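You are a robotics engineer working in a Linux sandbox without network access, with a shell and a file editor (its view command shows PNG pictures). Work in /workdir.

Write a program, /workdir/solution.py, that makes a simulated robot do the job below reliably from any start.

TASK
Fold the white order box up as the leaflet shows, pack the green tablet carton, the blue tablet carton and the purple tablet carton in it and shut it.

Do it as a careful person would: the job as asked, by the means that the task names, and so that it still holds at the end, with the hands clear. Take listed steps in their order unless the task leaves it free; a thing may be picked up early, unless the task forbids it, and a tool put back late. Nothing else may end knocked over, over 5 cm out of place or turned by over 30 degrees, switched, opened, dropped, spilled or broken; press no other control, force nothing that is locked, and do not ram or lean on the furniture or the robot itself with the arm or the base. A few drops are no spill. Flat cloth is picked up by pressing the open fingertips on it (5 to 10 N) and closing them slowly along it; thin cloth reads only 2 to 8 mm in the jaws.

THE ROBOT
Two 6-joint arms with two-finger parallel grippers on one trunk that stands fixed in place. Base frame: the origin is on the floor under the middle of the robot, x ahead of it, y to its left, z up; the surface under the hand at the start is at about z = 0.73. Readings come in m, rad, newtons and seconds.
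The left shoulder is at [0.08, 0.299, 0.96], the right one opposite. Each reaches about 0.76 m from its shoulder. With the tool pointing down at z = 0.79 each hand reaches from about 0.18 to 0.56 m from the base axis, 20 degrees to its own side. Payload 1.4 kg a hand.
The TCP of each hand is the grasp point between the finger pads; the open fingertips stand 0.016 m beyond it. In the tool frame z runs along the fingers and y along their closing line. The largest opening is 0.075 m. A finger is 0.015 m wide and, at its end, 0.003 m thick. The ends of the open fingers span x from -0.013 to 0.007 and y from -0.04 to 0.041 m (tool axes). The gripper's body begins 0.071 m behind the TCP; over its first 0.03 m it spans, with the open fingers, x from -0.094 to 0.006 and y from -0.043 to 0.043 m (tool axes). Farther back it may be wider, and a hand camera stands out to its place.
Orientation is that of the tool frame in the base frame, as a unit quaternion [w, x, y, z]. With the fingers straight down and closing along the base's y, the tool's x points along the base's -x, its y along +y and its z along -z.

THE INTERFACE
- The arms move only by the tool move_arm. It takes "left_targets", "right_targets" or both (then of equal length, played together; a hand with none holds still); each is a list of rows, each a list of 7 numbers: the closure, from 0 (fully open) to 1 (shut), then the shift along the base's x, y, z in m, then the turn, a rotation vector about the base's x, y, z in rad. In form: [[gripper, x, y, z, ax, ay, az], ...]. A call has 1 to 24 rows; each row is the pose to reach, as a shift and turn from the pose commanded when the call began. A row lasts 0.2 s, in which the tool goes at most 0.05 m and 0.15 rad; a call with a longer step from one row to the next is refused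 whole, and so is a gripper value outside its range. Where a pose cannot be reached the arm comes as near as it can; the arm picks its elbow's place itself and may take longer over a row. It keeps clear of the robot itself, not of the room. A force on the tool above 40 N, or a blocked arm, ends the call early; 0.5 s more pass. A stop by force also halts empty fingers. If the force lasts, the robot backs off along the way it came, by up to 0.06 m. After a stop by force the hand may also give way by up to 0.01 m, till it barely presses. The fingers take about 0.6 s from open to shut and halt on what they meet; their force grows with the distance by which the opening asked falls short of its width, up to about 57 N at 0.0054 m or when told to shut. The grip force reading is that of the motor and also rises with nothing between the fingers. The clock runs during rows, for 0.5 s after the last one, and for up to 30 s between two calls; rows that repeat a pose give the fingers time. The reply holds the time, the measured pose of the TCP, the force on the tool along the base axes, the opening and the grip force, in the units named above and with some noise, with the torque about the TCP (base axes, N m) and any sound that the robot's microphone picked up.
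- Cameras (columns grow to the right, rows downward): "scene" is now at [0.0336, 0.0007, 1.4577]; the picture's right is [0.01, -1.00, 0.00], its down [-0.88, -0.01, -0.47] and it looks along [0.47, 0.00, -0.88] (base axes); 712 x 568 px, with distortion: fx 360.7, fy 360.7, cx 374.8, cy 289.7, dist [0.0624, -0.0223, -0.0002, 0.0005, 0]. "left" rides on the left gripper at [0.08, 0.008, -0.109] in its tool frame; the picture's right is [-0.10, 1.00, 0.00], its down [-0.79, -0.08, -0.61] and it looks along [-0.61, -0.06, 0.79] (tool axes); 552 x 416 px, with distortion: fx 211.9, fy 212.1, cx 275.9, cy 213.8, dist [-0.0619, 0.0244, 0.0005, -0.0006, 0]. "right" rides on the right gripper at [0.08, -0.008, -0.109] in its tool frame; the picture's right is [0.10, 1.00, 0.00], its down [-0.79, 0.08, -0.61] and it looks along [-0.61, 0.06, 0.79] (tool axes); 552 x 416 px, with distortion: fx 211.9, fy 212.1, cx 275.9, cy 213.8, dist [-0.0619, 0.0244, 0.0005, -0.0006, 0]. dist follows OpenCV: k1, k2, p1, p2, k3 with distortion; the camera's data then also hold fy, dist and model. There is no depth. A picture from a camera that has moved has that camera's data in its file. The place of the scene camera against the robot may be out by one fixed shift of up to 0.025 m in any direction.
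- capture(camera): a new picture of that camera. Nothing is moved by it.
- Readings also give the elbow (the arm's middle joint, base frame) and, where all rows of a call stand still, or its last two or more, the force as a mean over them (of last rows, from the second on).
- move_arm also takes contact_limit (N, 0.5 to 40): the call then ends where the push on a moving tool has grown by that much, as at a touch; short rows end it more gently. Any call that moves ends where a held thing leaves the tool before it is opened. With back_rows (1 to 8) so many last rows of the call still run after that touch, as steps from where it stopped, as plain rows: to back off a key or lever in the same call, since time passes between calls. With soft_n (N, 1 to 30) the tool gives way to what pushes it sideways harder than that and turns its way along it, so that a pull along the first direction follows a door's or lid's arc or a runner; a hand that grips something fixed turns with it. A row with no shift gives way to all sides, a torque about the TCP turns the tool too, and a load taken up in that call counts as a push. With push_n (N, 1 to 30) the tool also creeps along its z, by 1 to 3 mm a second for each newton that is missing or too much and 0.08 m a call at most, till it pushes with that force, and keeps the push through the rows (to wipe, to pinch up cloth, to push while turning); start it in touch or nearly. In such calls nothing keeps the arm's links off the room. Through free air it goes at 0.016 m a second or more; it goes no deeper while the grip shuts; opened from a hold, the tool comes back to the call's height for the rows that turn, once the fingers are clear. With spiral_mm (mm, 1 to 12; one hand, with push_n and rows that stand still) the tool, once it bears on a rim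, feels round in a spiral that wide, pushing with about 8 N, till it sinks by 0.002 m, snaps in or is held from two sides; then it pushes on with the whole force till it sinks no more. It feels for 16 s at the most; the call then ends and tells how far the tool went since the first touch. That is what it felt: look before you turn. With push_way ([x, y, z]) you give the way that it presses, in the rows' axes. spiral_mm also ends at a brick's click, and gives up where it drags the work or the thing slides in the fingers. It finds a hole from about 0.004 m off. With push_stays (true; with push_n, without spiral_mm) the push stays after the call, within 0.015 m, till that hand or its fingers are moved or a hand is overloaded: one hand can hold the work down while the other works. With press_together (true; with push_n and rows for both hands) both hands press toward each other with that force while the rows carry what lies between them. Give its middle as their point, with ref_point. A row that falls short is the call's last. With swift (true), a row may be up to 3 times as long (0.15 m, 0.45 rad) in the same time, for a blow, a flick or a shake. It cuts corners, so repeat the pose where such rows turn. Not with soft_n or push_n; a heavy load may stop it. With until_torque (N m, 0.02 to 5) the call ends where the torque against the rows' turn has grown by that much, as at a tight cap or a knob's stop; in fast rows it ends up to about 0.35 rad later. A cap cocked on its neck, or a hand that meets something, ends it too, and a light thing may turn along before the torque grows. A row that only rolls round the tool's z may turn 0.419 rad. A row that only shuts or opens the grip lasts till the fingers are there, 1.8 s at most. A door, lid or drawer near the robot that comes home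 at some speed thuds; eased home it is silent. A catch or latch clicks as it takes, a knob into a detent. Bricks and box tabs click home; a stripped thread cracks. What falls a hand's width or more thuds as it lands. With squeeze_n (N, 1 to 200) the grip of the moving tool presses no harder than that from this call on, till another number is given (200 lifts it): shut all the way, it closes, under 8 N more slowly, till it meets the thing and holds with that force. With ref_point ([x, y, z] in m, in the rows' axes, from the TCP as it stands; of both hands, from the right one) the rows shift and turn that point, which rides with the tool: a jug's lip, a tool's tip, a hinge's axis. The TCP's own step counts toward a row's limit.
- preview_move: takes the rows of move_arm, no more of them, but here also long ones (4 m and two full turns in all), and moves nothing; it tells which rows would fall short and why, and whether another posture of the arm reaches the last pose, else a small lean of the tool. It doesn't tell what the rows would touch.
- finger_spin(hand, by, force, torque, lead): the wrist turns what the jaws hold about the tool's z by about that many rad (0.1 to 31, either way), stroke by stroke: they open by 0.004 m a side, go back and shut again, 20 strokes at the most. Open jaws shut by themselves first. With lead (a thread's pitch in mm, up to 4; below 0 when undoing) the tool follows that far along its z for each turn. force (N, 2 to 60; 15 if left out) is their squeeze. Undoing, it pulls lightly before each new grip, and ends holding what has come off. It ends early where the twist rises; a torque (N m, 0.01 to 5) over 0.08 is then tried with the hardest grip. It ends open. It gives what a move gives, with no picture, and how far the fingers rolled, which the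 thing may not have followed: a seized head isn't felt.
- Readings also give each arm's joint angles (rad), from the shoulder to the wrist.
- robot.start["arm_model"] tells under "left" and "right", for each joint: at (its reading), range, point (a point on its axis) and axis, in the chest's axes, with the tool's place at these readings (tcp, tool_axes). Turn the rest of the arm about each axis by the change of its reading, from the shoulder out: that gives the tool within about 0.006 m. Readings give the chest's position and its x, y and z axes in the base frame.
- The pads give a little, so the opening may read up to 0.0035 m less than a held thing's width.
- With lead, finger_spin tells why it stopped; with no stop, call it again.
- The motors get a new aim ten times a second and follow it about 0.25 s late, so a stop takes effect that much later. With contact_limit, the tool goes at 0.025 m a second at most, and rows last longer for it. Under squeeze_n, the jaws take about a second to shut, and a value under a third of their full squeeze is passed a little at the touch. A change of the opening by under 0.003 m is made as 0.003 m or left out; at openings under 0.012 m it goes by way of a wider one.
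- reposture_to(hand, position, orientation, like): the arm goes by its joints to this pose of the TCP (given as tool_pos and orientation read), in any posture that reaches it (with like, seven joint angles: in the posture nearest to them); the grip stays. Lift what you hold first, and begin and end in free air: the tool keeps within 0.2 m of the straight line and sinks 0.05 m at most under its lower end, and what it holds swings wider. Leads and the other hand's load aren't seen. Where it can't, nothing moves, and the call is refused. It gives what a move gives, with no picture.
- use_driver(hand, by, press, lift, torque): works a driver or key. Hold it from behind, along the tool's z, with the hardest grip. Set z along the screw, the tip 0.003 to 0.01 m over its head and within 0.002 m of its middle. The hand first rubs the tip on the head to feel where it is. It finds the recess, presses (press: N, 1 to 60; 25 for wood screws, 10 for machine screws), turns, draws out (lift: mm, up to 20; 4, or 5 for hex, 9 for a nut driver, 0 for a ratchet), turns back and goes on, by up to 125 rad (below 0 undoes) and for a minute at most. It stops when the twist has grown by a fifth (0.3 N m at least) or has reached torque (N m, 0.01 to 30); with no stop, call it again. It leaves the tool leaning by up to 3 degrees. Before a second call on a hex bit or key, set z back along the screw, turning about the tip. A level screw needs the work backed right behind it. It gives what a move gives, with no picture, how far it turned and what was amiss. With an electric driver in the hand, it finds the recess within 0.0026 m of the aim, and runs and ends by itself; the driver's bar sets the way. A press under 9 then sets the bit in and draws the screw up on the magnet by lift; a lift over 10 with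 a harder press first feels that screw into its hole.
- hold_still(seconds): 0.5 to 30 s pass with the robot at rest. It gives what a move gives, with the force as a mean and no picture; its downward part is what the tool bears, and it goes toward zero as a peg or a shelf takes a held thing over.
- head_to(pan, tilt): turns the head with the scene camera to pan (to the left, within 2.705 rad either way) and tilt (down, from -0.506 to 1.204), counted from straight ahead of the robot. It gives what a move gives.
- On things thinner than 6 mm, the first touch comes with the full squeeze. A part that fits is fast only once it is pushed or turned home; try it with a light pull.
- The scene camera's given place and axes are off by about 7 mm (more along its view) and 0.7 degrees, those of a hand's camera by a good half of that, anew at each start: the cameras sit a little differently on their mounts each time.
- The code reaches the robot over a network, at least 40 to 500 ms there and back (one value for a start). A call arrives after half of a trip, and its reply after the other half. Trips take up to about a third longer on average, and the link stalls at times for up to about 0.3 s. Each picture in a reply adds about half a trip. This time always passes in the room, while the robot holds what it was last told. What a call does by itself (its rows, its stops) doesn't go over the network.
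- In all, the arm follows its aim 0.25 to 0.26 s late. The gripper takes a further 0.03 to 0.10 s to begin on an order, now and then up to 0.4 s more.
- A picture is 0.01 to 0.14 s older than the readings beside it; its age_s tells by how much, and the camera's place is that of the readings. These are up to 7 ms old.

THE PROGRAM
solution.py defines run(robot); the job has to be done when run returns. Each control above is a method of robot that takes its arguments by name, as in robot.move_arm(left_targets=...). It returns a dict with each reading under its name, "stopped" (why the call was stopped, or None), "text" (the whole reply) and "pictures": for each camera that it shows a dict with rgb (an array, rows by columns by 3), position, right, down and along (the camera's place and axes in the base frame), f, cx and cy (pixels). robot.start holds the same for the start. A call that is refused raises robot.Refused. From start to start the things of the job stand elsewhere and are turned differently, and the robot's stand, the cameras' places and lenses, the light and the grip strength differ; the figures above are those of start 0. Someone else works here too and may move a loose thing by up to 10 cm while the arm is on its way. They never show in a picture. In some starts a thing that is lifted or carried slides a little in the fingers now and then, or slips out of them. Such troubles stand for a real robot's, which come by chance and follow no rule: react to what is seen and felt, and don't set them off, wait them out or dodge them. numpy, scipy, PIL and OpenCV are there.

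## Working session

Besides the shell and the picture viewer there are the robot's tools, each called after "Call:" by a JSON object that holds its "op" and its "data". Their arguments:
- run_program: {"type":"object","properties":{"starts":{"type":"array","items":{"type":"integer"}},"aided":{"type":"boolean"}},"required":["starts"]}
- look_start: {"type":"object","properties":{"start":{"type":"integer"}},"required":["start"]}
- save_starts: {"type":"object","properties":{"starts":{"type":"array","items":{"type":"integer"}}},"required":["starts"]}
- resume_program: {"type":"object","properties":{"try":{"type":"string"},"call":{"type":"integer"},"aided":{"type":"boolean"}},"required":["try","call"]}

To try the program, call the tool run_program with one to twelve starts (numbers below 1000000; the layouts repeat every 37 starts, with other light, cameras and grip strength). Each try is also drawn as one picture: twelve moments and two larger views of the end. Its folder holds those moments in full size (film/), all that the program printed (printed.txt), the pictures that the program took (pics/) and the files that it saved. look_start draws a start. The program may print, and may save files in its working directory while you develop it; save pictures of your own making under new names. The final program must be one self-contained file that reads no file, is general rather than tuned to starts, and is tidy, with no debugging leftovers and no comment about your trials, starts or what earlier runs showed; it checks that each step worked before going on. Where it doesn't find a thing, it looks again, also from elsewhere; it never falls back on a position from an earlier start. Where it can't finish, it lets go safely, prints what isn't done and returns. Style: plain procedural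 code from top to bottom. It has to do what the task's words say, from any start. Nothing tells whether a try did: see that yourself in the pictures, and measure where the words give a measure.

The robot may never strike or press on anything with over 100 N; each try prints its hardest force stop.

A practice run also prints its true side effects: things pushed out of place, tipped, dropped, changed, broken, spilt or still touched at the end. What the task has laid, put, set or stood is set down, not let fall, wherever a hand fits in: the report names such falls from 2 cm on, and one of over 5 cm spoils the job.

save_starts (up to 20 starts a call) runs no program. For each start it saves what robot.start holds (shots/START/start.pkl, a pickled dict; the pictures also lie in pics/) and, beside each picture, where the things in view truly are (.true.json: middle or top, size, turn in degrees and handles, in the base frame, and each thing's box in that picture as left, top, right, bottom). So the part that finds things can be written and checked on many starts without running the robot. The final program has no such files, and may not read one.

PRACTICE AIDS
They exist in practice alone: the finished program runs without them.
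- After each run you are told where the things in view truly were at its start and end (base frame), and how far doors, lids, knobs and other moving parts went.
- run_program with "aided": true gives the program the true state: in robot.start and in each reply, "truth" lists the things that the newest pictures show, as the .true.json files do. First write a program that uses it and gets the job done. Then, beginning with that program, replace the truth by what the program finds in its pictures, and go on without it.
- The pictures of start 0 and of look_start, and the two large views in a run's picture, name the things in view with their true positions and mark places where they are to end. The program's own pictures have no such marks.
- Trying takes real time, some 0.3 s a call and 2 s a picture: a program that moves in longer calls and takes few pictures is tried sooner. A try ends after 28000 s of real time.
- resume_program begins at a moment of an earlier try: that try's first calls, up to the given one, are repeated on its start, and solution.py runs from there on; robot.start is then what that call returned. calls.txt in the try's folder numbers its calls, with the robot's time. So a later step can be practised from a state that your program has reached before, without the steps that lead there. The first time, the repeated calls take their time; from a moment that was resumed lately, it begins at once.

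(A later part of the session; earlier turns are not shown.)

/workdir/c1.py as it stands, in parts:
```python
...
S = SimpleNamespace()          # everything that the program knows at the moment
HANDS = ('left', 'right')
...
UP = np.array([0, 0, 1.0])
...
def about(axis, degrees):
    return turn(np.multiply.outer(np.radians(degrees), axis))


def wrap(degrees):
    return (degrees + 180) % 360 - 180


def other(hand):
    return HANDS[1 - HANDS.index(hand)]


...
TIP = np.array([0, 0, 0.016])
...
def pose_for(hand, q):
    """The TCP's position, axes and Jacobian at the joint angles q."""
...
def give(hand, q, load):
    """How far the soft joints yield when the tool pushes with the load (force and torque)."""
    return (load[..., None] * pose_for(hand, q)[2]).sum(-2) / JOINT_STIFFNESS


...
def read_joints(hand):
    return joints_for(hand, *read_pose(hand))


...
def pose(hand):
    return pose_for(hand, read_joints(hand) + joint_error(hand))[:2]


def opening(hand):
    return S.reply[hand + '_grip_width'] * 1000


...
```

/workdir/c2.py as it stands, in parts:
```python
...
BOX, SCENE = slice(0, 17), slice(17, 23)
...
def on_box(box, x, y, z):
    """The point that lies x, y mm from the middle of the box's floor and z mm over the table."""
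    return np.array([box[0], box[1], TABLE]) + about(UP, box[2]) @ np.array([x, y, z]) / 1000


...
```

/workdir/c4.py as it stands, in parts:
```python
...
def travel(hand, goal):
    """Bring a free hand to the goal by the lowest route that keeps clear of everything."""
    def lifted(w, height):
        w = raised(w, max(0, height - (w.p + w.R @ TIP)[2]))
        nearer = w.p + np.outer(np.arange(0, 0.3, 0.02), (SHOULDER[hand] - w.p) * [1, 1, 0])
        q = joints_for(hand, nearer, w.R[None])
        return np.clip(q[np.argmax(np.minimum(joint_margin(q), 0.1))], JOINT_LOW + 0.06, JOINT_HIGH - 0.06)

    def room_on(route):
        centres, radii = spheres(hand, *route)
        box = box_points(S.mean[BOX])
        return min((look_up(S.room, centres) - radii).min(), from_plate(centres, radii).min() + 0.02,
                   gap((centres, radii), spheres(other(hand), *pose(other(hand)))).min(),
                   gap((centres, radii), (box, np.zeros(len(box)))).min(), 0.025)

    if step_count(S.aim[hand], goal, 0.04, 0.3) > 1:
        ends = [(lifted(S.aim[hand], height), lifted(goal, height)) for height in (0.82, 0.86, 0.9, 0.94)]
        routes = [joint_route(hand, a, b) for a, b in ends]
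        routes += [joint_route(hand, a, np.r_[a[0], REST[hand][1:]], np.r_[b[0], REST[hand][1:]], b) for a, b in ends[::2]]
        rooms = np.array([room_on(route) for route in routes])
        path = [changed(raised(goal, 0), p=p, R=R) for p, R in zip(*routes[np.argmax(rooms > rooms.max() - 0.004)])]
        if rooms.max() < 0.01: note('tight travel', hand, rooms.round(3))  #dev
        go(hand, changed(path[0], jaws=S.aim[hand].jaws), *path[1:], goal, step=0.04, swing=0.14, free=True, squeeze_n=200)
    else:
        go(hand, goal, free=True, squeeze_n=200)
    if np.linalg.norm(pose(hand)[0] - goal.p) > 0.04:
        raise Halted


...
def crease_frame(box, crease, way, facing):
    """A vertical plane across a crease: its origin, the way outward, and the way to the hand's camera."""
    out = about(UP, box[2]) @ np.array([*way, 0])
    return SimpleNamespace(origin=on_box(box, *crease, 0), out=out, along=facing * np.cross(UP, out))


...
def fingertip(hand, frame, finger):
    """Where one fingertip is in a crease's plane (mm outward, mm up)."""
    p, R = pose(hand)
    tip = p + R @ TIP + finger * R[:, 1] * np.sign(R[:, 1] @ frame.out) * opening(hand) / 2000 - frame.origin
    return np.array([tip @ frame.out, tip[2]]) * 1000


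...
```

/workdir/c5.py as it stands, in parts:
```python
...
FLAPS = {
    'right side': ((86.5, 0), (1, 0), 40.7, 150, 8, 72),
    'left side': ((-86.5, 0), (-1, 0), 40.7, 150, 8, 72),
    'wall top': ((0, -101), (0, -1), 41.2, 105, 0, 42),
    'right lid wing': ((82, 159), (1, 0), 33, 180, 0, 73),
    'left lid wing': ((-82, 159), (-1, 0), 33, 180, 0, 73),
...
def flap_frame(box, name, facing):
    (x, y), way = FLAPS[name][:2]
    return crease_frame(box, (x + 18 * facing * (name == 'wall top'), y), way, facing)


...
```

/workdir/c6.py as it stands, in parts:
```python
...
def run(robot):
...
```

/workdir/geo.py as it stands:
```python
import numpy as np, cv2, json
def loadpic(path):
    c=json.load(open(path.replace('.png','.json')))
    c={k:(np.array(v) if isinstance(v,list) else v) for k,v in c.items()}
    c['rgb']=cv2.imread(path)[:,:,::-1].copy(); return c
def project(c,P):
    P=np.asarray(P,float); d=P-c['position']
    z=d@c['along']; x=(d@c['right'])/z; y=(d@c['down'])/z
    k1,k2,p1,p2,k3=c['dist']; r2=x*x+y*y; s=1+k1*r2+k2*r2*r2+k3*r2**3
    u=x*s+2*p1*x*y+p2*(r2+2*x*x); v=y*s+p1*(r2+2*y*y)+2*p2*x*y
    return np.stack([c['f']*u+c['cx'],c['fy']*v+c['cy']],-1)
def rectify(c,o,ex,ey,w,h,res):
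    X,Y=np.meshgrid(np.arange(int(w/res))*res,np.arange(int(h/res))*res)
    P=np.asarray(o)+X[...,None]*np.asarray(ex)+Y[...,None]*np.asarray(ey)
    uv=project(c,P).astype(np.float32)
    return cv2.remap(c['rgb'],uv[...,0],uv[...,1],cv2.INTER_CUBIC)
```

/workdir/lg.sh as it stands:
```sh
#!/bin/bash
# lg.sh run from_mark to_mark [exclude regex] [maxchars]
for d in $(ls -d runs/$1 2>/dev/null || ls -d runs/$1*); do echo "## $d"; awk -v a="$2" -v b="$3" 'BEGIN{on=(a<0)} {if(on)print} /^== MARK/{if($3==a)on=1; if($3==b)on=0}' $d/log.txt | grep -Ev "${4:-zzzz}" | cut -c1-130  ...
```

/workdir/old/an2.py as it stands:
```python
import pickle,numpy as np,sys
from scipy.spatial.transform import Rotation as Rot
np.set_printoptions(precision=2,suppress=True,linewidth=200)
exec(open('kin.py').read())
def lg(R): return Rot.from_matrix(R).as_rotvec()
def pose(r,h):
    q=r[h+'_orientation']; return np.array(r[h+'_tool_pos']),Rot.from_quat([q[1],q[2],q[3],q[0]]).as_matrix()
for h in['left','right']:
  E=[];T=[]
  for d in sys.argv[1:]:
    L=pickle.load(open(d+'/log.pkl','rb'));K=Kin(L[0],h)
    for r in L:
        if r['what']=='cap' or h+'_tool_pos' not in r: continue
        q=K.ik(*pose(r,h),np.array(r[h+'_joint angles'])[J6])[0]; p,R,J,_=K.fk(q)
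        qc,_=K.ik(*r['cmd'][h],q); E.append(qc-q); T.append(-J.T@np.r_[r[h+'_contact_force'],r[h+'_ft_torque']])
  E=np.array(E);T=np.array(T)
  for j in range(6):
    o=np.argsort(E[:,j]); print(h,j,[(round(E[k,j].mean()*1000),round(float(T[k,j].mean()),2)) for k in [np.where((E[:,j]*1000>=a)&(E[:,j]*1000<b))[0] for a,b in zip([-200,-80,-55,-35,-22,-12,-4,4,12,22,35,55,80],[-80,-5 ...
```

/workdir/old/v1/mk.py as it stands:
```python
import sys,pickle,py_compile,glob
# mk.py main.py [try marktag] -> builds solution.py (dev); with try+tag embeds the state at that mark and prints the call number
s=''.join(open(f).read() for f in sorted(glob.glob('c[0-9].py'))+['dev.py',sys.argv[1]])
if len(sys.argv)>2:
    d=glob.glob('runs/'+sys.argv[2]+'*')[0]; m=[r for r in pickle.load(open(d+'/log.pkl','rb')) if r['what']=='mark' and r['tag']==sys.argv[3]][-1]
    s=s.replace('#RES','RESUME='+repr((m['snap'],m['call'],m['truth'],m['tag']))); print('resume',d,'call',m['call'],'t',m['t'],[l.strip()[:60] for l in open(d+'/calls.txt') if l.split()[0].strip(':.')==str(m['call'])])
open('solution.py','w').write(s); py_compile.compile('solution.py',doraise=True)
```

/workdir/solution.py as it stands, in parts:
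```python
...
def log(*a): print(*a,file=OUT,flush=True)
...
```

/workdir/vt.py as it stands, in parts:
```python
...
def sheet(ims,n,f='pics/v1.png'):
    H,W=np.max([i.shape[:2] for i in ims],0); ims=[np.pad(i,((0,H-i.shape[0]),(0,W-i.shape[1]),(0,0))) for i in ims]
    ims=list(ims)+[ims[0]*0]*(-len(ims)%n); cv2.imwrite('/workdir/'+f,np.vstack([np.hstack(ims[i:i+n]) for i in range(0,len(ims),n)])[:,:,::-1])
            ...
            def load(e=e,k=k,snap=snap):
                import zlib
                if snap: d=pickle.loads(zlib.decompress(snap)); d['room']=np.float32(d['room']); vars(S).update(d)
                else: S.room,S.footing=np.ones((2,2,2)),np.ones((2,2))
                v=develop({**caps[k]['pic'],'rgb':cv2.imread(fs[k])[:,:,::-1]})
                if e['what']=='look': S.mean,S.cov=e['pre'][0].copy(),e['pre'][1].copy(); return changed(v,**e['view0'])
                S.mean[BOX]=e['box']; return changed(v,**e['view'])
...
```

```bash
cd /workdir; for s in 14 16 18 19 22 24 17; do ./lg.sh 067_start$s 5 6 "plan|leg|grip|way" 1500; done
```

```text
## runs/067_start14
L 440 l q61 [4 4 -0]|stroke 0 -36 3 Rw=23 lead 41 -15|L 451 l q61 [2 5 0] Rw17/23|stroke 17 -42 3 Rw=103 lead 55 -15|closed Rw=150 20 20|flattened Rw=166|L 467 l q55 [2 5 -0] Rw91/88|L 473 r q74 [3 5 -0]|L 484 r q82 [5 5 0]|L 487 r q81 [5 4 0]|stroke 0 -38 1 fl=17 lead 45 -14|L 499 r q82 [4 2 0] fl22/17|stroke 22 -37 1 fl=101 lead 55 -16|closed fl=97 38 39|L 512 r q81 [5 2 0] fl56/52|L 515 r q74 [5 2 1]|stroke 0 -44 1 Lw=18 lead 48 -17|L 527 r q75 [7 1 1] Lw17/18|stroke 17 -38 0 Lw=10 lead 55 -17|closed Lw=10 17 17|flattened Lw=10|L 544 r q81 [4 1 1] Lw9/10|!! 551 pinch_flap 18 (right hand): the arm was blocked (hand on something outside); the comma []|L 555 r q75 [6 1 1] Lw40/39|stroke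 40 -42 1 Lw=77 lead 90 -1|closed Lw=72 21 21|flattened Lw=51|L 572 r q74 [11 1 0] Lw45/42|stroke 45 -42 1 Lw=106 lead 90 1|closed Lw=134 21 21|flattened Lw=155|L 588 r q72 [7 0 1] Lw83/81|== MARK 6 call 588 t 1020 [0.33 -0.09 -162.36] Rs88 Ls89 Rfe90 Lfe90 Rbe86 Lbe88 fw89 wt80 iw99 Rw88 Lw81 fl52|
## runs/067_start16
L 422 r q87 [-9 -1 -1]|L 431 r q85 [-9 -3 -1]|L 434 r q82 [-10 -3 -1]|stroke 0 -36 1 fl=22 lead 41 -16|L 445 r q84 [-11 0 -0] fl26/22|stroke 26 -39 0 fl=114 lead 65 -15|closed fl=105 40 41|L 459 r q84 [-11 1 -1] fl61/57|L 462 r q65 [-11 1 -1]|stroke 0 -38 0 Rw=37 lead 44 -14|L 473 r q77 [-9 1 0] Rw38/37|stroke 38 -45 0 Rw=101 lead 90 1|closed Rw=133 22 22|flattened Rw=159|L 490 r q60 [-8 2 -0] Rw84/82|L 493 r q70 [-9 0 -0]|L 503 r q79 [-13 -2 -0]|L 506 r q89 [-12 -1 -0]|stroke 0 -35 1 Lw=32 lead 40 -17|L 517 r q88 [-13 -1 -0] Lw33/32|stroke 33 -40 -1 Lw=112 lead 90 2|closed Lw=156 19 20|flattened Lw=170|L 532 r q84 [-13 -1 -0] Lw91/90|== MARK 6 call 532 t 843 [0.52 -0.25 80.99] Rs88 Ls90 Rfe90 Lfe90 Rbe87 Lbe88 fw89 wt81 iw98 Rw82 Lw90 fl57|
## runs/067_start18
L 403 l q77 [-13 -3 -1]|stroke 0 -36 0 Rw=30 lead 41 -15|L 414 l q79 [-11 -2 -1] Rw24/29|stroke 24 -39 1 Rw=98 lead 61 -17|closed Rw=129 19 19|flattened Rw=141|L 429 l q79 [-11 -2 -1] Rw75/74|L 434 r q74 [-11 -3 -1]|L 445 r q72 [-13 -1 -0]|L 448 r q73 [-13 -4 -0]|stroke 0 -32 0 Lw=27 lead 35 -16|L 461 r q75 [-12 -6 -0] Lw23/27|stroke 23 -33 1 Lw=106 lead 55 -17|closed Lw=142 16 16|flattened Lw=147|L 477 r q73 [-13 -5 -0] Lw80/78|L 480 r q83 [-12 -6 -0]|stroke 0 -33 0 fl=8 lead 37 -15|L 493 r q82 [-13 -6 -1] fl14/8|stroke 14 -33 -1 fl=121 lead 53 -16|closed fl=106 38 39|L 508 r q81 [-14 -6 -0] fl65/60|== MARK 6 call 508 t 787 [0.49 -0.16 129.82] Rs89 Ls89 Rfe90 Lfe90 Rbe88 Lbe88 fw89 wt81 iw98 Rw74 Lw78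 fl60|
## runs/067_start19
L 414 r q72 [3 2 1]|stroke 0 -37 1 Lw=20 lead 43 -17|L 426 r q76 [3 0 1] Lw-1/20|stroke 0 -39 1 Lw=120 lead 45 -18|L 439 r q77 [3 -1 1] Lw58/60|stroke 58 -45 1 Lw=116 lead 90 1|closed Lw=155 22 22|flattened Lw=170|L 456 r q72 [3 0 1] Lw92/90|L 460 r q75 [3 0 1]|stroke 0 -36 3 fl=19 lead 41 -15|L 473 r q76 [3 0 -0] fl26/19|stroke 26 -38 2 fl=111 lead 62 -14|closed fl=104 40 41|L 486 r q75 [4 0 1] fl61/56|L 489 r q70 [4 0 1]|L 499 r q73 [6 0 0]|L 503 r q84 [7 2 0]|stroke 0 -34 2 Rw=1 lead 38 -15|L 516 r q86 [2 3 0] Rw8/1|stroke 8 -34 2 Rw=61 lead 40 -12|L 526 r q85 [4 2 1] Rw37/34|L 530 r q71 [5 2 1]|L 540 r q74 [6 2 0]|L 543 r q83 [7 1 0] Rw36/34|stroke 36 -42 2 Rw=117 lead 90 -1|closed Rw=158 20 21|flattened Rw=172|L 560 r q81 [7 2 0] Rw92/92|== MARK 6 call 560 t 861 [0.38 -0.03 172.17] Rs90 Ls88 Rfe90 Lfe90 Rbe84 Lbe87 fw89 wt81 iw98 Rw92 Lw90 fl56|
## runs/067_start22
L 423 r q85 [0 -2 1]|L 432 r q86 [-1 -3 1]|L 435 r q88 [1 -3 1]|stroke 0 -36 1 Lw=28 lead 40 -17|L 447 r q84 [4 -1 0] Lw28/28|stroke 28 -39 1 Lw=116 lead 69 -11|closed Lw=158 18 19|flattened Lw=171|L 463 r q78 [4 -1 -0] Lw93/92|L 466 r q82 [2 -2 -0]|stroke 0 -36 2 fl=5 lead 42 -14|L 477 r q82 [1 -2 0] fl-2/5|stroke 0 -39 0 fl=31 lead 46 -15|L 490 r q83 [2 -3 1] fl36/31|stroke 36 -42 0 fl=106 lead 90 1|closed fl=97 44 45|L 505 r q84 [2 -2 0] fl58/53|L 508 r q75 [3 -2 0]|stroke 0 -36 2 Rw=26 lead 40 -14|L 519 r q79 [3 -3 1] Rw27/26|stroke 27 -40 0 Rw=110 lead 71 -10|closed Rw=154 19 20|flattened Rw=168|L 536 r q77 [2 -4 1] Rw94/90|== MARK 6 call 536 t 891 [0.26 -0.18 -52.37] Rs90 Ls88 Rfe90 Lfe90 Rbe92 Lbe88 fw89 wt80 iw99 Rw90 Lw92 fl53|
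## runs/067_start24
L 404 l q80 [-5 -1 0]|L 412 l q76 [-6 1 1]|L 415 l q80 [-5 0 0]|stroke 0 -37 1 fl=20 lead 43 -15|L 425 l q83 [-2 -2 -0] fl24/20|stroke 24 -39 1 fl=102 lead 61 -14|closed fl=98 41 42|L 437 l q82 [-1 -4 -0] fl57/52|L 440 l q88 [-2 -3 0]|stroke 0 -35 1 Lw=33 lead 39 -15|L 451 l q90 [-4 -1 0] Lw33/33|stroke 33 -41 0 Lw=118 lead 90 -1|closed Lw=157 19 20|flattened Lw=171|L 466 l q83 [-5 0 0] Lw92/92|L 469 l q86 [-5 -1 0]|stroke 0 -34 2 Rw=36 lead 38 -17|L 480 l q87 [-5 -2 0] Rw36/36|stroke 36 -40 2 Rw=115 lead 90 -1|closed Rw=155 19 20|flattened Rw=170|L 495 l q79 [-4 -2 0] Rw95/90|== MARK 6 call 495 t 865 [0.31 0.29 -146.87] Rs88 Ls90 Rfe90 Lfe90 Rbe92 Lbe87 fw89 wt80 iw99 Rw90 Lw92 fl52|
## runs/067_start17
L 396 r q72 [4 -3 0]|stroke 0 -38 1 Lw=120 lead 44 -18|L 407 r q77 [3 -4 0] Lw58/59|stroke 58 -42 0 Lw=119 lead 90 -1|closed Lw=157 20 21|flattened Lw=170|L 423 r q73 [2 -4 0] Lw91/91|L 429 l q75 [3 -3 0]|L 438 l q76 [7 0 -1]|L 441 l q81 [6 0 -1]|stroke 0 -37 3 fl=29 lead 43 -17|L 452 l q81 [5 1 -1] fl33/29|stroke 33 -39 2 fl=113 lead 90 0|closed fl=105 41 42|L 464 l q79 [5 0 -1] fl61/58|L 467 l q77 [6 0 -1]|stroke 0 -36 2 Rw=24 lead 41 -16|L 478 l q77 [6 0 -0] Rw21/24|stroke 21 -38 2 Rw=94 lead 55 -17|closed Rw=112 19 19|flattened Rw=98|L 492 l q77 [7 0 -0] Rw57/60|stroke 57 -41 2 Rw=114 lead 90 1|closed Rw=145 20 20|flattened Rw=167|L 509 l q73 [7 0 -0] Rw92/87|== MARK 6 call 509 t 876 [0.28 0.04 320.56] Rs89 Ls88 Rfe90 Lfe90 Rbe88 Lbe88 fw89 wt80 iw99 Rw87 Lw91 fl58|
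```

```bash
cd /workdir; cat an2.py; cat vt.py | head -50; cat mk.py; cat tk.py | head -40
```

```text
from vt import *
def cmds(run):
    L=pickle.load(open(f'runs/{run}/log.pkl','rb')); sent={}; out=[]
    for e in L:
        if 'left_tool_pos' not in e: continue
        S.reply=e; meas={h:read_pose(h) for h in HANDS}
        if not sent: sent=dict(meas); continue
        if e['what']!='move_arm': continue
        for h in HANDS:
            T=e['args'].get(h+'_targets')
            if T:
                st=e['stopped']; k=int(re.search(r'\d+',st)[0])-1 if st else -1; row=np.array(T[min(k,len(T)-1)])
                c=(sent[h][0]+row[1:4],turn(row[4:])@sent[h][1]); sent[h]=c
                out.append((e['call'],h,st,np.linalg.norm(c[0]-meas[h][0]),np.linalg.norm(turn_vector(c[1]@meas[h][1].T)),joints_for(h,*c)-joints_for(h,*meas[h]),e,c))
                if 'out of reach' in e['text']: sent[h]=meas[h]
        if e['stopped']: sent=dict(meas)
    return out
if __name__=='__main__':
  for run in sorted(glob.glob('runs/06[56]_start*')):
    o=cmds(run[5:]); ok=[x for x in o if not x[2] and 'out of reach' not in x[6]['text']]
    if len(ok)<30: continue
    print(run[5:],'max d',np.sort([x[3] for x in ok])[-3:].round(3),'ang',np.sort([x[4] for x in ok])[-3:].round(2),'dq',np.max([abs(x[5]) for x in ok],0).round(2))
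    for x in o:
        if x[2] and 'left the tool' not in x[2]: print('    ',x[0],x[1],x[2][14:60],round(x[3],3),round(x[4],2),x[5].round(2),len(x[6]['args'][x[1]+'_targets']))
import numpy as np, cv2, pickle, json, glob, os, sys, time
np.set_printoptions(precision=4,suppress=True,linewidth=200)
for _f in sorted(glob.glob('/workdir/c[0-9].py')): exec(compile(open(_f).read(),_f,'exec'))
import geo
def truthb(T):
    b=T['box']; return np.array([*b['centre'][:2],b['yaw']]+[T[n]['now'] if n in T else 0 for n in NAMES[1:]])
def draw(v,b,up=1):
    im=cv2.resize(np.uint8(np.clip(v.rgb-6,0,255)),None,fx=up,fy=up,interpolation=cv2.INTER_CUBIC); e=contour(v,b); w,m=agreement(v,b)
    for i in np.flatnonzero(w>0):
        cv2.circle(im,tuple(((e.uv[i]+.5)*up*16-8).astype(int).tolist()),14,(0,160,0) if m[i]>.5 else (255,0,0),-1,cv2.LINE_AA,4)
    return im
def sheet(ims,n,f='pics/v1.png'):
    H,W=np.max([i.shape[:2] for i in ims],0); ims=[np.pad(i,((0,H-i.shape[0]),(0,W-i.shape[1]),(0,0))) for i in ims]
    ims=list(ims)+[ims[0]*0]*(-len(ims)%n); cv2.imwrite('/workdir/'+f,np.vstack([np.hstack(ims[i:i+n]) for i in range(0,len(ims),n)])[:,:,::-1])
def looks(run):
    """yield (entry, loader) for each logged look; loader() sets S and gives the view"""
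    L=pickle.load(open(f'/workdir/runs/{run}/log.pkl','rb')); fs=sorted(glob.glob(f'/workdir/runs/{run}/pics/*.png'),key=lambda f:int(os.path.basename(f).split('_')[0]))
    caps=[e for e in L if e['what']=='capture']; fs=fs[len(fs)-len(caps):]; k=-1; snap=None; out=[]
    for e in L:
        if e['what']=='capture': k+=1
        if e['what']=='mark': snap=e['snap']
        if e['what'] in('look','carton'):
            def load(e=e,k=k,snap=snap):
                import zlib
                if snap: d=pickle.loads(zlib.decompress(snap)); d['room']=np.float32(d['room']); vars(S).update(d)
                else: S.room,S.footing=np.ones((2,2,2)),np.ones((2,2))
                v=develop({**caps[k]['pic'],'rgb':cv2.imread(fs[k])[:,:,::-1]})
                if e['what']=='look': S.mean,S.cov=e['pre'][0].copy(),e['pre'][1].copy(); return changed(v,**e['view0'])
                S.mean[BOX]=e['box']; return changed(v,**e['view'])
            out.append((e,load))
    return out
import os,sys,pickle,py_compile,glob
# mk.py UNTIL SIMT [try stage]... -> builds solution.py (dev); embeds the states at those marks (picked by robot time) and prints the call numbers
s=''.join(open(f).read() for f in sorted(glob.glob('c[0-9].py'))+['dev.py']+os.environ.get('X','').split()).replace('UNTIL=99; SIMT=2400',f'UNTIL={sys.argv[1]}; SIMT={sys.argv[2]}')
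R={}
for t,st in zip(sys.argv[3::2],sys.argv[4::2]):
    d=glob.glob('runs/'+t)[0]; m=[r for r in pickle.load(open(d+'/log.pkl','rb')) if r['what']=='mark' and str(r['tag'])==st][-1]
    R[m['t']]=(m['snap'],m['call'],m['truth'],m['tag']); print('resume',d,'call',m['call'],'t',m['t'])
if R: s=s.replace('#RES','RESUME='+repr(R))
open('solution.py','w').write(s); py_compile.compile('solution.py',doraise=True)
import pickle,numpy as np,sys,glob
L=pickle.load(open(glob.glob('runs/'+sys.argv[1])[0]+'/log.pkl','rb')); h=sys.argv[2]
for a in sys.argv[3:]:
  a,b=map(int,a.split('-'))
  for r in L:
    if r['what']=='move_arm' and a<=r['call']<=b: print(r['call'],'Fz',round(r[h+'_contact_force'][2]),'G',round(r[h+'_grasp_force']),'w',round(r[h+'_grip_width']*1000),'z',round(r[h+'_tool_pos'][2]*1000-746),*[r['tr'][k] for k in('front wall','wall top','inner wall')],'S',*[r['tr'][k] for k in('right side','left side')],'E',*[r['tr'][k] for k in('right front ear','left front ear')])
```

```bash
cd /workdir; cat > tl.py <<'E'
# tl.py RUN [n]: fingertip trace of the lid tuck
from vt import *
def trace(run,n=14,skip=0):
    L=pickle.load(open(f'runs/{run}/log.pkl','rb')); on=not any(e['what']=='mark' and e['tag']==7 for e in L); k=0; print('##',run); res=[]
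    for i,e in enumerate(L):
        if e['what']=='mark' and e['tag']==7: on=True
        if e['what']=='look': S.mean=e['post']
        if not on or e['what']!='move_arm' or not hasattr(S,'mean'): continue
        S.reply=e; side=1 if abs(wrap(S.mean[2]))>90 else -1; w='right' if side>0 else 'left'
        fr=crease_frame(S.mean[:3],(0,0),(0,1),-side)
        f,r=fingertip(w,fr,-1),fingertip(w,fr,1); h=fingertip(other(w),fr,0)
        nx=L[i+1] if i+1<len(L) and L[i+1]['what']=='capture' else None
        if abs(r[0]-20)<45 and 35<r[1]<120 and -75<f[0]<0 and h[1]<50 and h[0]<-35 and w+'_targets' in e['args']:
            t=nx and nx['tr']; res.append('%d f%4d%4d r%4d%4d h%4d%3d w%d G%d F%s %s'%(e['call'],*f,*r,*h,opening(w),e[w+'_grasp_force'],(np.array(e[w+'_contact_force'])@about(UP,S.mean[2]))[1:].round().astype(int),'' if not t else '%d/%d/%d'%(t['back wall'],t['lid'],t['lid flap'])))
    print('\n'.join(res[skip:skip+n]))
if __name__=='__main__':
    for r in sys.argv[2:]: trace(r,int(sys.argv[1]))
E
python3 tl.py 9 066_start9 067_start17 067_start19 067_start22 067_start24
```

```text
## 066_start9
621 f -53  98 r   9  74 h -54 38 w68 G0 F[2 4] 91/53/55
623 f -51  82 r  10  67 h -53 38 w64 G0 F[0 4] 83/69/64
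625 f -44  72 r  13  64 h -53 38 w58 G1 F[-2  3] 84/72/83
627 f -44  61 r  10  60 h -53 38 w54 G2 F[-4  3] 85/77/97
629 f -45  54 r   8  57 h -53 38 w54 G1 F[-4  4] 85/80/97
631 f -46  46 r   7  53 h -53 38 w54 G2 F[-4  4] 86/84/96
633 f -53  62 r  18  42 h -53 38 w74 G0 F[ 3 11] 
## 067_start17
671 f -52  98 r  11  74 h -56 39 w67 G0 F[2 3] 91/53/58
673 f -50  81 r  12  66 h -56 39 w63 G1 F[0 4] 
674 f -43  70 r  14  63 h -56 39 w58 G1 F[-1  3] 
675 f -43  58 r  11  58 h -56 39 w54 G2 F[-3  3] 
676 f -44  51 r  10  55 h -56 39 w54 G1 F[-3  5] 
677 f -45  44 r   8  51 h -56 39 w54 G1 F[-4  4] 86/86/92
679 f -51  62 r  20  43 h -56 39 w75 G0 F[ 1 10] 
## 067_start19
673 f -58 101 r   4  76 h -52 38 w67 G0 F[0 3] 91/55/56
675 f -49  79 r  13  66 h -52 38 w64 G1 F[1 4] 
676 f -44  71 r  13  64 h -52 37 w58 G1 F[-1  3] 
677 f -44  66 r   9  65 h -52 37 w54 G1 F[-1  6] 
678 f -44  60 r  10  65 h -52 37 w54 G2 F[-1  8] 
679 f -43  56 r  10  64 h -52 37 w54 G0 F[-2  9] 84/75/90
681 f -59  83 r  12  61 h -52 37 w74 G0 F[ 3 16] 
708 f -36 131 r  26 106 h -53 37 w67 G0 F[ 7 17] 61/66/4
710 f -18  91 r  44  81 h -53 37 w63 G0 F[ 4 13] 
## 067_start22
697 f -53 104 r   9  77 h -52 37 w69 G0 F[1 2] 91/49/55
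699 f -55  97 r   9  73 h -52 37 w69 G0 F[1 4] 
700 f -57  91 r   7  70 h -52 37 w69 G0 F[1 3] 
701 f -62  78 r   4  63 h -52 37 w69 G0 F[1 3] 
702 f -64  73 r   3  64 h -52 36 w69 G0 F[4 4] 
703 f -64  67 r   1  64 h -52 36 w66 G1 F[3 8] 90/66/64
705 f -64  85 r   6  61 h -52 36 w74 G0 F[ 1 19] 
734 f -32 126 r  30 102 h -54 36 w67 G0 F[ 7 18] 59/67/6
736 f -16  88 r  46  78 h -54 36 w63 G0 F[4 4] 
## 067_start24
652 f -55 101 r   7  76 h -50 42 w67 G0 F[2 3] 91/53/52
654 f -50  81 r  12  66 h -50 42 w63 G0 F[0 3] 
655 f -45  71 r  12  63 h -50 42 w58 G1 F[-1  3] 
656 f -43  61 r  10  60 h -50 42 w54 G2 F[-3  3] 
657 f -45  58 r   9  61 h -50 42 w54 G1 F[-2  6] 
658 f -45  54 r   8  60 h -50 42 w54 G2 F[-3  8] 85/78/90
660 f -59  79 r  12  57 h -50 42 w74 G0 F[ 2 16] 
687 f -34 114 r  28  90 h -51 41 w67 G0 F[ 5 12] 63/65/53
689 f -18  91 r  43  81 h -50 41 w63 G2 F[1 5] 
```

```bash
cd /workdir; sed -i 's/if abs(r\[0\]-20)<45 and 35<r\[1\]<120 and -75<f\[0\]<0 and/if abs(r[0]-20)<65 and 35<r[1]<150 and -75<f[0]<30 and/' tl.py; python3 tl.py 14 067_start14 067_start18; python3 - <<'E'
import sys; sys.argv=['x']
from tl import *
trace('067_start24',16,7)
E
```

```text
## 067_start14
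740 f -57 113 r   5  87 h -52 40 w67 G0 F[2 7] 91/45/53
742 f -49  96 r  12  81 h -52 40 w64 G0 F[3 8] 
743 f -36  79 r  21  73 h -52 40 w58 G1 F[1 8] 
744 f -18  64 r  33  68 h -52 40 w52 G1 F[0 5] 
745 f  -2  50 r  49  61 h -52 40 w52 G0 F[2 4] 
746 f  -2  46 r  48  61 h -52 40 w52 G0 F[3 5] 80/40/76
748 f   9  58 r  53  63 h -51 43 w44 G2 F[0 1] 
750 f -23  87 r  42  68 h -52 41 w68 G4 F[8 2] 91/11/66
752 f -22  74 r  38  66 h -53 39 w61 G0 F[1 0] 
754 f -22  74 r  38  65 h -55 35 w61 G0 F[1 0] 
755 f -10  65 r  44  63 h -55 35 w54 G0 F[2 1] 
756 f  -3  60 r  47  65 h -55 35 w50 G0 F[2 2] 
757 f  -9  53 r  39  63 h -55 35 w50 G0 F[1 3] 
758 f  -9  49 r  39  63 h -55 35 w50 G0 F[2 3] 78/39/80
## 067_start18
806 f -54 111 r   8  83 h -51 40 w68 G0 F[ 4 11] 91/45/60
808 f -55 108 r   8  83 h -51 40 w68 G0 F[ 5 13] 
809 f -56 105 r   8  83 h -50 40 w68 G0 F[ 5 15] 
810 f -59  97 r   7  82 h -50 40 w68 G0 F[ 4 17] 
811 f -57  87 r  11  79 h -50 40 w69 G1 F[ 4 18] 
812 f -41  67 r  24  71 h -49 44 w65 G1 F[0 6] 
814 f -43  65 r  22  69 h -51 40 w66 G2 F[3 7] 91/45/98
816 f  -8  83 r  35  75 h -49 44 w44 G2 F[2 2] 
818 f -30 103 r  33  78 h -52 40 w69 G2 F[4 0] 91/24/96
820 f -34  99 r  31  78 h -52 40 w69 G2 F[4 0] 
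821 f -36  96 r  30  77 h -52 40 w69 G2 F[5 1] 
822 f -41  86 r  27  74 h -52 40 w69 G3 F[4 2] 
823 f -40  75 r  25  72 h -50 44 w66 G1 F[-1  4] 
825 f -42  73 r  24  71 h -52 40 w66 G2 F[5 5] 
## 067_start24
687 f -34 114 r  28  90 h -51 41 w67 G0 F[ 5 12] 63/65/53
689 f -18  91 r  43  81 h -50 41 w63 G2 F[1 5] 
690 f   1  67 r  60  67 h -50 41 w58 G1 F[4 7] 
691 f  12  50 r  63  58 h -50 41 w52 G2 F[4 3] 
692 f   9  45 r  61  57 h -50 41 w53 G0 F[4 4] 
693 f  10  40 r  60  57 h -50 41 w53 G0 F[2 4] 55/68/75
695 f -11  87 r  51  66 h -50 41 w66 G4 F[5 3] 81/19/58
697 f  -5  78 r  54  66 h -49 44 w60 G1 F[1 0] 
699 f  -6  75 r  53  65 h -51 41 w61 G2 F[4 4] 
700 f   8  63 r  62  61 h -51 41 w54 G1 F[2 2] 
701 f  12  56 r  63  61 h -51 41 w51 G0 F[2 2] 
702 f  10  48 r  59  60 h -51 41 w50 G0 F[3 4] 
703 f   8  43 r  56  59 h -51 41 w50 G1 F[2 3] 63/61/74
705 f -11  90 r  50  67 h -51 41 w66 G3 F[3 4] 85/13/58
707 f   0  79 r  57  66 h -50 44 w59 G1 F[1 0] 
709 f   0  75 r  56  65 h -52 40 w56 G1 F[3 3] 
```

```bash
cd /workdir; cat > tw.py <<'E'
# tw.py: all closing strokes on wings: where the fingertips were
from vt import *
import re
def trace(run):
    L=pickle.load(open(f'runs/{run}/log.pkl','rb')); 
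    for i,e in enumerate(L):
        if e['what']=='look': S.mean=e['post']; b0=e['truth'].get('box')
        if e['what']=='move_arm' and e['args'].get('squeeze_n')==28:
            h=[h for h in HANDS if h+'_targets' in e['args']][0]; S.reply=e; p=pose(h)[0]
            name=min(FLAPS,key=lambda n:np.linalg.norm(on_box(S.mean[:3],*FLAPS[n][0],0)[:2]-p[:2]))
            if 'wing' not in name: continue
            fr=flap_frame(S.mean[BOX],name,1); out=[]
            for k in (i-2,i,i+1):
                x=L[k]
                if x['what']!='move_arm': continue
                S.reply=x; b=x['box']; d=(np.r_[b['centre'][:2],0]-np.r_[b0['centre'][:2],0])@fr.out*1000+np.radians(wrap(b['yaw']-b0['yaw']))*159*(-1 if 'right' in name else 1)
                out.append('i%4d%3d o%4d%3d w%2d Fz%3d b%3d a%4d'%(*fingertip(h,fr,-1),*fingertip(h,fr,1),opening(h),x[h+'_contact_force'][2],d,x['tr'][name]))
            S.reply=e; q=read_joints(h)
            print(run[2:].replace('_start','/'),h[0],name[0],' | '.join(out),'l%d'%x['tr']['lid'],'al%d'%((pose(h)[0]-fr.origin)@fr.along*1000*(1 if 'right' in name else -1)))
for r in sorted(glob.glob('runs/067_start*')): trace(r[5:])
E
python3 tw.py
```

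```text
7/14 l r i -42  3 o  -5 22 w42 Fz 12 b  0 a 103 | i -43  0 o -25 10 w19 Fz 20 b  0 a 150 | i -38  3 o -18  6 w19 Fz 17 b  0 a 166 l0 al2
7/14 r l i -39  1 o -10 20 w35 Fz 18 b  7 a  10 | i -40 -3 o -26  5 w16 Fz 26 b 10 a  10 | i -30  0 o -13  3 w17 Fz 23 b 16 a  10 l0 al-1
7/14 r l i -47  1 o -14 19 w38 Fz 10 b-24 a  77 | i -43  5 o -25 15 w21 Fz 13 b-39 a  72 | i -39  4 o -18  8 w21 Fz 20 b-36 a  51 l0 al-4
7/14 r l i -47  1 o -12 20 w40 Fz 12 b  0 a 106 | i -47  1 o -28 11 w21 Fz 11 b -7 a 134 | i -42  1 o -21  4 w21 Fz 20 b -7 a 155 l0 al-2
7/16 r r i -52  1 o -14 20 w42 Fz 12 b-10 a 101 | i -50  0 o -30 11 w22 Fz 10 b-14 a 133 | i -48  0 o -26  1 w22 Fz 21 b-13 a 159 l0 al0
7/16 r l i -43  0 o  -9 18 w38 Fz 18 b  0 a 112 | i -43  0 o -26  9 w18 Fz 18 b  0 a 156 | i -38  0 o -20  3 w19 Fz 16 b  0 a 170 l0 al-1
7/17 r l i -45  1 o -12 18 w37 Fz 15 b  0 a 119 | i -46  0 o -28  8 w20 Fz 23 b  0 a 157 | i -41  0 o -21  3 w20 Fz 18 b  0 a 170 l0 al0
7/17 l r i -37  1 o  -4 18 w37 Fz  9 b -7 a  94 | i -38  1 o -22  9 w18 Fz  8 b-17 a 112 | i -37  0 o -19  3 w18 Fz 20 b-18 a  98 l0 al-1
7/17 l r i -49  1 o -14 19 w38 Fz 11 b -5 a 114 | i -47  1 o -29 11 w20 Fz  7 b-13 a 145 | i -45  1 o -26  4 w19 Fz 20 b-13 a 167 l0 al0
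7/18 l r i -37  2 o  -5 18 w35 Fz 15 b -3 a  98 | i -37  1 o -20 10 w18 Fz 16 b -3 a 129 | i -32  1 o -13  5 w19 Fz 17 b -3 a 141 l0 al-2
7/18 r l i -32  0 o  -4 15 w32 Fz 24 b  0 a 106 | i -32  0 o -19  7 w15 Fz 24 b  0 a 142 | i -27  0 o  -9  4 w19 Fz 18 b  0 a 147 l0 al-4
7/19 r l i -50  0 o -13 18 w41 Fz 15 b  0 a 116 | i -47  0 o -28  9 w21 Fz 11 b  0 a 155 | i -43  0 o -21  3 w21 Fz 20 b  0 a 170 l0 al2
7/19 r r i -45  3 o -11 20 w38 Fz 19 b  0 a 117 | i -45  3 o -28 11 w19 Fz 19 b  0 a 158 | i -42  2 o -23  5 w19 Fz 18 b  0 a 172 l0 al-1
7/20 l l i -53  1 o -13 23 w46 Fz 19 b  0 a 114 | i -50  1 o -28 14 w25 Fz 16 b  0 a 150 | i -48  0 o -22  2 w25 Fz 24 b  0 a 171 l0 al-2
7/20 l r i -34  2 o  -1 21 w38 Fz  9 b-14 a  56 | i -30  0 o  -7 15 w27 Fz 24 b-23 a  50 | i -20  4 o   3  9 w24 Fz 21 b-20 a  31 l0 al3
7/22 r l i -42  0 o -10 16 w36 Fz 18 b  0 a 116 | i -42  0 o -26  8 w18 Fz 18 b  0 a 158 | i -38  1 o -20  4 w18 Fz 15 b  0 a 171 l0 al0
7/22 r r i -42  1 o  -8 18 w38 Fz 17 b  0 a 110 | i -41  1 o -24 10 w19 Fz 16 b  0 a 154 | i -37  1 o -19  4 w19 Fz 14 b  0 a 168 l0 al-1
7/24 l l i -44  1 o -12 18 w36 Fz 16 b  0 a 118 | i -44  0 o -27  9 w19 Fz 22 b  0 a 157 | i -40  0 o -20  3 w19 Fz 18 b  0 a 171 l0 al0
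7/24 l r i -43  1 o -11 17 w35 Fz 16 b  0 a 115 | i -43  1 o -26 10 w19 Fz 18 b  0 a 155 | i -39  2 o -20  5 w19 Fz 15 b  0 a 170 l0 al0
7/8 r l i -40  0 o -10 18 w34 Fz 10 b -4 a 106 | i -39  0 o -26  9 w16 Fz 21 b -4 a 149 | i -36  1 o -19  4 w17 Fz 20 b -4 a 164 l0 al3
7/8 r r i -42  1 o -12 17 w33 Fz 18 b  0 a 120 | i -42  1 o -25 10 w18 Fz 19 b  0 a 157 | i -39  1 o -21  4 w18 Fz 16 b  0 a 170 l0 al1
```

```bash
cd /workdir; python3 - <<'E'
from vt import *
for run in sorted(glob.glob('runs/06[67]_start*')):
    L=pickle.load(open(f'{run}/log.pkl','rb')); res=[]
    for i,e in enumerate(L):
        if e['what']=='look': S.mean=e['post']; b0=e['truth'].get('box')
        if e['what']=='move_arm' and e['args'].get('squeeze_n')==28:
            h=[h for h in HANDS if h+'_targets' in e['args']][0]; S.reply=e; p,R=pose(h)
            name=min(FLAPS,key=lambda n:np.linalg.norm(on_box(S.mean[:3],*FLAPS[n][0],0)[:2]-p[:2]))
            fr=flap_frame(S.mean[BOX],name,1); b=e['box']
            d=(np.r_[b['centre'][:2],0]-np.r_[b0['centre'][:2],0])*1000+np.radians(wrap(b['yaw']-b0['yaw']))*np.cross(UP,fr.origin-np.r_[S.mean[:2],0])*1000
            q=read_joints(h); F=-17*UP-4.5*fr.out; lead=give(h,q,np.r_[F,np.cross(R@TIP,F)])
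            res.append('%s%d:%d/%d'%(''.join(w[0] for w in name.split()),1000*np.linalg.norm(pose_for(h,q)[2][:3]@lead),e[h+'_contact_force'][2],d@fr.out))
    print(run[5:].replace('_start','/'),' '.join(res))
E
```

```text
066/1 rs73:18/0 rs85:19/0 ls72:16/-2 ls92:1/0 ls89:16/0 wt98:19/-14 wt93:11/-5 llw90:23/0 rlw73:17/0 lf72:19/0
066/11 rs73:18/0 rs87:2/-4 rs86:21/-4 ls75:19/0 ls81:18/0 wt60:19/0 rlw93:19/0 lf65:16/0 llw142:20/0
066/14 rs73:19/0 rs86:18/-3 ls80:20/0 ls87:2/0 ls85:17/-2 wt79:18/0
066/15 ls75:18/0 ls90:18/-2 rs98:22/0 rs94:21/0 wt71:23/0 rlw117:14/-3 lf128:13/0 llw67:19/0
066/20 rs110:24/1 rs104:23/-3 ls65:18/0 ls81:18/0 wt87:21/0 lf65:14/0 rlw143:3/0 lf103:21/0
066/3 rs94:19/0 rs93:2/0 rs92:14/0 ls71:18/0 ls91:20/0 wt70:19/0 rlw87:30/0 lf68:17/0 llw140:29/-14
066/8 
066/9 ls105:19/-3 ls98:2/-5 ls96:18/-5 rs72:17/0 rs94:1/0 rs92:20/0 wt63:21/0 rlw95:20/0 lf72:15/0 llw151:19/0
067/14 rs72:19/0 rs88:2/0 rs86:21/0 ls80:21/-2 ls86:2/0 ls84:14/0 wt67:16/0 rlw95:20/0 lf70:20/0 llw159:26/10 llw149:13/-39 llw138:11/-7
067/16 rs67:17/0 rs81:3/0 rs80:21/0 ls77:20/0 ls84:2/-1 ls83:18/-1 wt60:18/0 lf70:16/0 rlw157:10/-14 llw60:18/0
067/17 ls70:19/0 ls86:19/0 rs68:19/0 rs80:18/0 wt65:17/0 llw86:23/0 lf69:16/0 rlw152:8/-17 rlw144:7/-13
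067/18 rs66:18/0 rs77:19/1 ls77:18/0 ls82:1/-4 ls81:19/-4 wt94:25/0 rlw105:16/-3 llw76:24/0 lf91:16/0
067/19 ls72:20/0 ls83:18/0 rs76:20/0 rs82:17/-2 wt94:22/-18 wt88:24/-2 llw115:11/0 lf68:15/0 rlw79:19/0
067/20 rs102:13/-2 rs96:1/-3 rs95:23/-3 ls77:19/0 ls80:1/0 ls78:15/0 wt75:23/0 lf74:19/0 llw168:16/0 rlw130:24/-23
067/21 
067/22 ls104:13/-12 ls92:23/-8 rs77:18/0 rs93:17/0 wt75:14/0 llw70:18/0 lf138:15/-4 rlw68:16/0
067/24 rs71:18/0 rs83:17/1 ls71:20/0 ls78:18/-3 wt68:22/0 lf103:16/0 llw86:22/0 rlw67:18/0
067/8 ls150:22/-28 ls132:16/0 ls151:0/-4 ls145:9/-5 rs65:18/-2 rs81:2/0 rs79:19/0 wt67:14/0 lf73:18/0 llw92:21/-4 rlw88:19/0
```

```bash
cd /workdir; ./lg.sh 067_start21 -1 9 zzzz 2500; ./lg.sh 067_start20 5 9 zzzz 2500;  ./lg.sh 067_start8 6 9 zzzz 2500
```

```text
## runs/067_start21
L 5 s q79 [-4 -14 -0]|L 9 l q90 [2 -1 -0]|L 15 r q95 [0 0 -0]|L 19 s q81 [0 0 -0]|== MARK 0 call 19 t 48 [0.46 -0.09 -115.17]|park green 0.13 [left, right] {left: 0.24, right: 0.37}|to right [0.3 -0.42 60 ]|carton green q82 [-2 4 0 0]|grip 38.5|carry at 24|carton green q82 [-3 -6 -2 0]|park blue 0.27 [] {left: 0.24, right: 0.37}|park purple 0.25 [right] {left: 0.24, right: 0.37}|to right [0.3 -0.51 270 ]|carton purple q32 False|park purple 0.37 [] {left: 0.24, right: 0.37}|== MARK 1 call 45 t 99 [0.46 -0.09 -115.17]|plan Rs=0 40 [0.36 -0.15 -115.17] legs 1|leg right None None [0.36 -0.15 -115.17]|L 49 r q05 [-44 243 -41]|L 53 s q80 [-3 3 -1]|Error first_leg:1151 < bring:1167 < step:1199 < keep_trying:1186 < work_through:1207 < <lambda>:2011 Stuck(there is no room for t|END 116.9|
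## runs/067_start20
plan Rw=0 41 [0.43 0.28 169.82] legs 1|leg left front wall 1 [0.43 0.28 -190.18]|L 459 l q85 [3 6 -0]|grip 8.6|L 468 l q85 [4 6 -0]|way (left, lid flap, -1) 0.27|L 471 l q75 [5 5 -0]|stroke 0 -37 2 fl=6 lead 43 -18|L 482 l q73 [4 3 -0] fl1/6|stroke 1 -36 1 fl=113 lead 41 -17|L 493 l q75 [3 3 -0] fl60/56|stroke 60 -42 0 fl=112 lead 90 0|closed fl=103 44 45|L 504 l q74 [2 3 -0] fl64/60|way (left, left lid wing, -1) 0.23|L 507 l q72 [3 2 -0]|stroke 0 -40 0 Lw=16 lead 47 -15|L 519 l q70 [0 3 -0] Lw11/16|stroke 11 -43 -1 Lw=96 lead 49 -15|L 532 l q70 [1 2 -0] Lw48/48|stroke 48 -50 -1 Lw=114 lead 90 0|closed Lw=150 26 25|flattened Lw=171|L 549 l q73 [3 1 0] Lw91/89|plan Rw=1 21 [0.41 0.19 4.41] legs 1|leg left right -1 [0.41 0.19 4.41]|L 553 l q72 [3 4 0]|grip 2.4|L 564 l q73 [5 4 -1]|way (left, right lid wing, 1) 0.28|L 568 l q68 [6 6 -1]|stroke 0 -41 4 Rw=1 lead 48 -16|L 579 l q65 [8 8 -0] Rw2/1|stroke 2 -41 4 Rw=1 lead 48 -16|L 590 l q66 [7 8 -0] Rw4/1|stroke 4 -40 4 Rw=1 lead 47 -15|L 602 l q63 [8 8 1] Rw5/1|stroke 5 -36 4 Rw=1 lead 42 -16|L 615 l q65 [7 8 0] Rw6/1|stroke 6 -36 3 Rw=12 lead 40 -16|L 628 l q66 [5 8 -0] Rw13/12|stroke 13 -38 4 Rw=14 lead 48 -16|L 641 l q68 [6 8 -0] Rw15/14|way (left, right lid wing, -1) 0.22|L 645 l q68 [4 7 -0] Rw22/14|stroke 22 -39 1 Rw=56 lead 58 -15|closed Rw=50 27 19|flattened Rw=31|L 662 l q09 [96 -95 55] Rw22/22|!! 663 travel [heard: thud]|L 665 s q16 [238 -52 -120]|L 668 l q16 [238 -52 -120]|L 671 l q16 [238 -52 -120]|L 674 l q14 [238 -52 -120]|L 678 r q00 [238 -52 -120]|L 681 r q00 [238 -52 -120]|L 684 r q23 [238 -52 -120]|Error find_box:950 < see_box:955 < fold_flap:1307 < step:1202 < keep_trying:1186 < work_through:1207 Stuck("the box cant be seen"|END 1179.7 Rs91 Ls88 Rfe90 Lfe90 Rbe85 Lbe88 fw89 wt80 iw99 Rw22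 Lw89 fl60|
## runs/067_start8
way (right, 0, 1) 0.36|carton green q79 [27 0 2 0]|grip 38.5|carry at 94|L 623 r q77 [25 4 0]|L 631 r q66 [25 4 0]|carton green q64 [24 1 1 3]|way (right, 50, 1) 0.34|carton blue q83 [29 -1 2 0]|grip 38.5|carry at 154|L 650 r q65 [25 4 0]|L 658 r q65 [25 3 0]|carton blue q66 [26 4 -1 3]|Error draw_nearer:1764 < pack:1869 < <lambda>:1896 < keep_trying:1186 < for_each_carton:1896 < <lambda>:2013 Stuck(the purple car|END 1031.1 Rs88 Ls88 Rfe90 Lfe90 Rbe88 Lbe85 fw89 wt80 iw98 Rw91 Lw87 fl57|
```

```bash
cd /workdir; ls runs/067_start21 runs/067_start21/film runs/067_start21/pics | head -60; cat runs/067_start21/printed.txt | head; python3 - <<'E'
from vt import *
L=pickle.load(open('runs/067_start21/log.pkl','rb'))
for e in L:
    if 'right_tool_pos' in e and e['call']>=17:
        b=e['box']; print(e['call'],e['what'][:4],round(e['t']),np.round(e['right_tool_pos'],2),round(e['right_grip_width']*1000),np.round(e['right_contact_force']).astype(int),np.round(b['centre'],3),round(b['yaw']),e['stopped'] or '')
E
```

```text
runs/067_start21:
calls.txt
film
film.png
log.pkl
log.txt
pics
printed.txt
solution.py

runs/067_start21/film:
00_0s.png
01_11s.png
02_30s.png
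03_38s.png
04_48s.png
05_63s.png
06_76s.png
07_87s.png
08_98s.png
09_99s.png
10_115s.png
11_117s.png

runs/067_start21/pics:
000_left.json
000_left.png
000_right.json
000_right.png
000_scene.json
000_scene.png
006_scene.json
006_scene.png
011_left.json
011_left.png
019_right.json
019_right.png
024_scene.json
024_scene.png
029_right.json
029_right.png
050_right.json
050_right.png
054_right.json
054_right.png
058_scene.json
058_scene.png
063_right.json
063_right.png
068_scene.json
068_scene.png
17 move 47 [ 0.13 -0.51  0.99] 75 [ 1 -1  1] [ 0.461 -0.092  0.731] -115 
18 hold 48 [ 0.13 -0.51  0.99] 75 [ 1 -2  1] [ 0.461 -0.092  0.731] -115 
20 move 57 [ 0.48 -0.25  0.93] 75 [-3  0  0] [ 0.461 -0.092  0.731] -115 
21 move 60 [0.36 0.13 0.82] 75 [0 1 0] [ 0.461 -0.092  0.731] -115 
22 hold 61 [0.36 0.13 0.81] 75 [1 0 1] [ 0.461 -0.092  0.731] -115 
24 move 63 [0.35 0.14 0.78] 60 [-1  0  1] [ 0.461 -0.092  0.731] -115 
25 move 64 [0.35 0.13 0.77] 60 [1 0 0] [ 0.461 -0.092  0.731] -115 
26 move 65 [0.35 0.13 0.77] 60 [1 1 0] [ 0.461 -0.092  0.731] -115 
27 move 66 [0.35 0.14 0.76] 60 [-1  0  1] [ 0.461 -0.092  0.731] -115 
28 move 68 [0.35 0.14 0.76] 38 [ 0 -1  2] [ 0.461 -0.092  0.731] -115 
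29 hold 70 [0.35 0.14 0.76] 38 [0 0 3] [ 0.461 -0.092  0.731] -115 
30 move 70 [0.35 0.14 0.77] 38 [ 0  0 -1] [ 0.461 -0.092  0.731] -115 
31 move 76 [ 0.32 -0.27  0.77] 38 [2 0 0] [ 0.505 -0.335  0.732] -74 
32 move 79 [ 0.29 -0.42  0.77] 38 [ 0 -1 -2] [ 0.505 -0.335  0.732] -74 
33 move 80 [ 0.29 -0.42  0.76] 38 [0 0 1] [ 0.505 -0.335  0.732] -74 
34 move 80 [ 0.3  -0.42  0.77] 38 [-2  0  0] [ 0.505 -0.335  0.732] -74 
35 move 82 [ 0.3  -0.42  0.76] 38 [ 0  1 10] [ 0.505 -0.335  0.732] -74 
36 move 85 [ 0.3  -0.42  0.81] 75 [ 0  0 -2] [ 0.505 -0.335  0.732] -74 
37 move 86 [ 0.3  -0.42  0.81] 75 [ 0  1 -1] [ 0.505 -0.335  0.732] -74 
38 hold 87 [ 0.3  -0.42  0.81] 75 [ 1  0 -1] [ 0.505 -0.335  0.732] -74 
40 move 91 [ 0.48 -0.34  0.81] 75 [0 1 0] [ 0.505 -0.335  0.732] -74 
41 hold 92 [ 0.48 -0.34  0.81] 75 [ 1 -1  0] [ 0.505 -0.335  0.732] -74 
43 move 98 [ 0.14 -0.52  0.99] 75 [ 1 -2  1] [ 0.505 -0.335  0.732] -74 
44 hold 99 [ 0.14 -0.52  0.99] 75 [ 1 -1  1] [ 0.505 -0.335  0.732] -74 
46 move 106 [ 0.5  -0.14  0.85] 75 [-3  0  0] [ 0.505 -0.335  0.732] -74 
47 move 108 [ 0.5  -0.11  0.82] 75 [0 0 2] [ 0.505 -0.335  0.732] -74 
48 hold 109 [ 0.5  -0.11  0.82] 75 [0 0 0] [ 0.505 -0.335  0.732] -74 
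50 move 115 [ 0.15 -0.52  0.99] 75 [ 0 -2  1] [ 0.505 -0.335  0.732] -74 
51 move 116 [ 0.13 -0.51  0.99] 75 [ 0 -2  2] [ 0.505 -0.335  0.732] -74 
52 hold 117 [ 0.13 -0.51  0.99] 75 [ 0 -1  1] [ 0.505 -0.335  0.732] -74 
```

```bash
cd /workdir; rm -f pics/v1.png; python3 - <<'E'
from vt import *
ims=[cv2.imread(f'runs/067_start21/film/{f}.png')[:,:,::-1] for f in('05_63s','06_76s')]+[cv2.imread(f'runs/067_start21/pics/{f}.png')[:,:,::-1] for f in('024_scene','029_right')]
print([i.shape for i in ims]); sheet([cv2.resize(i,(640,480)) for i in ims],2)
E
```

```text
[(400, 640, 3), (400, 640, 3), (568, 712, 3), (416, 552, 3)]
```

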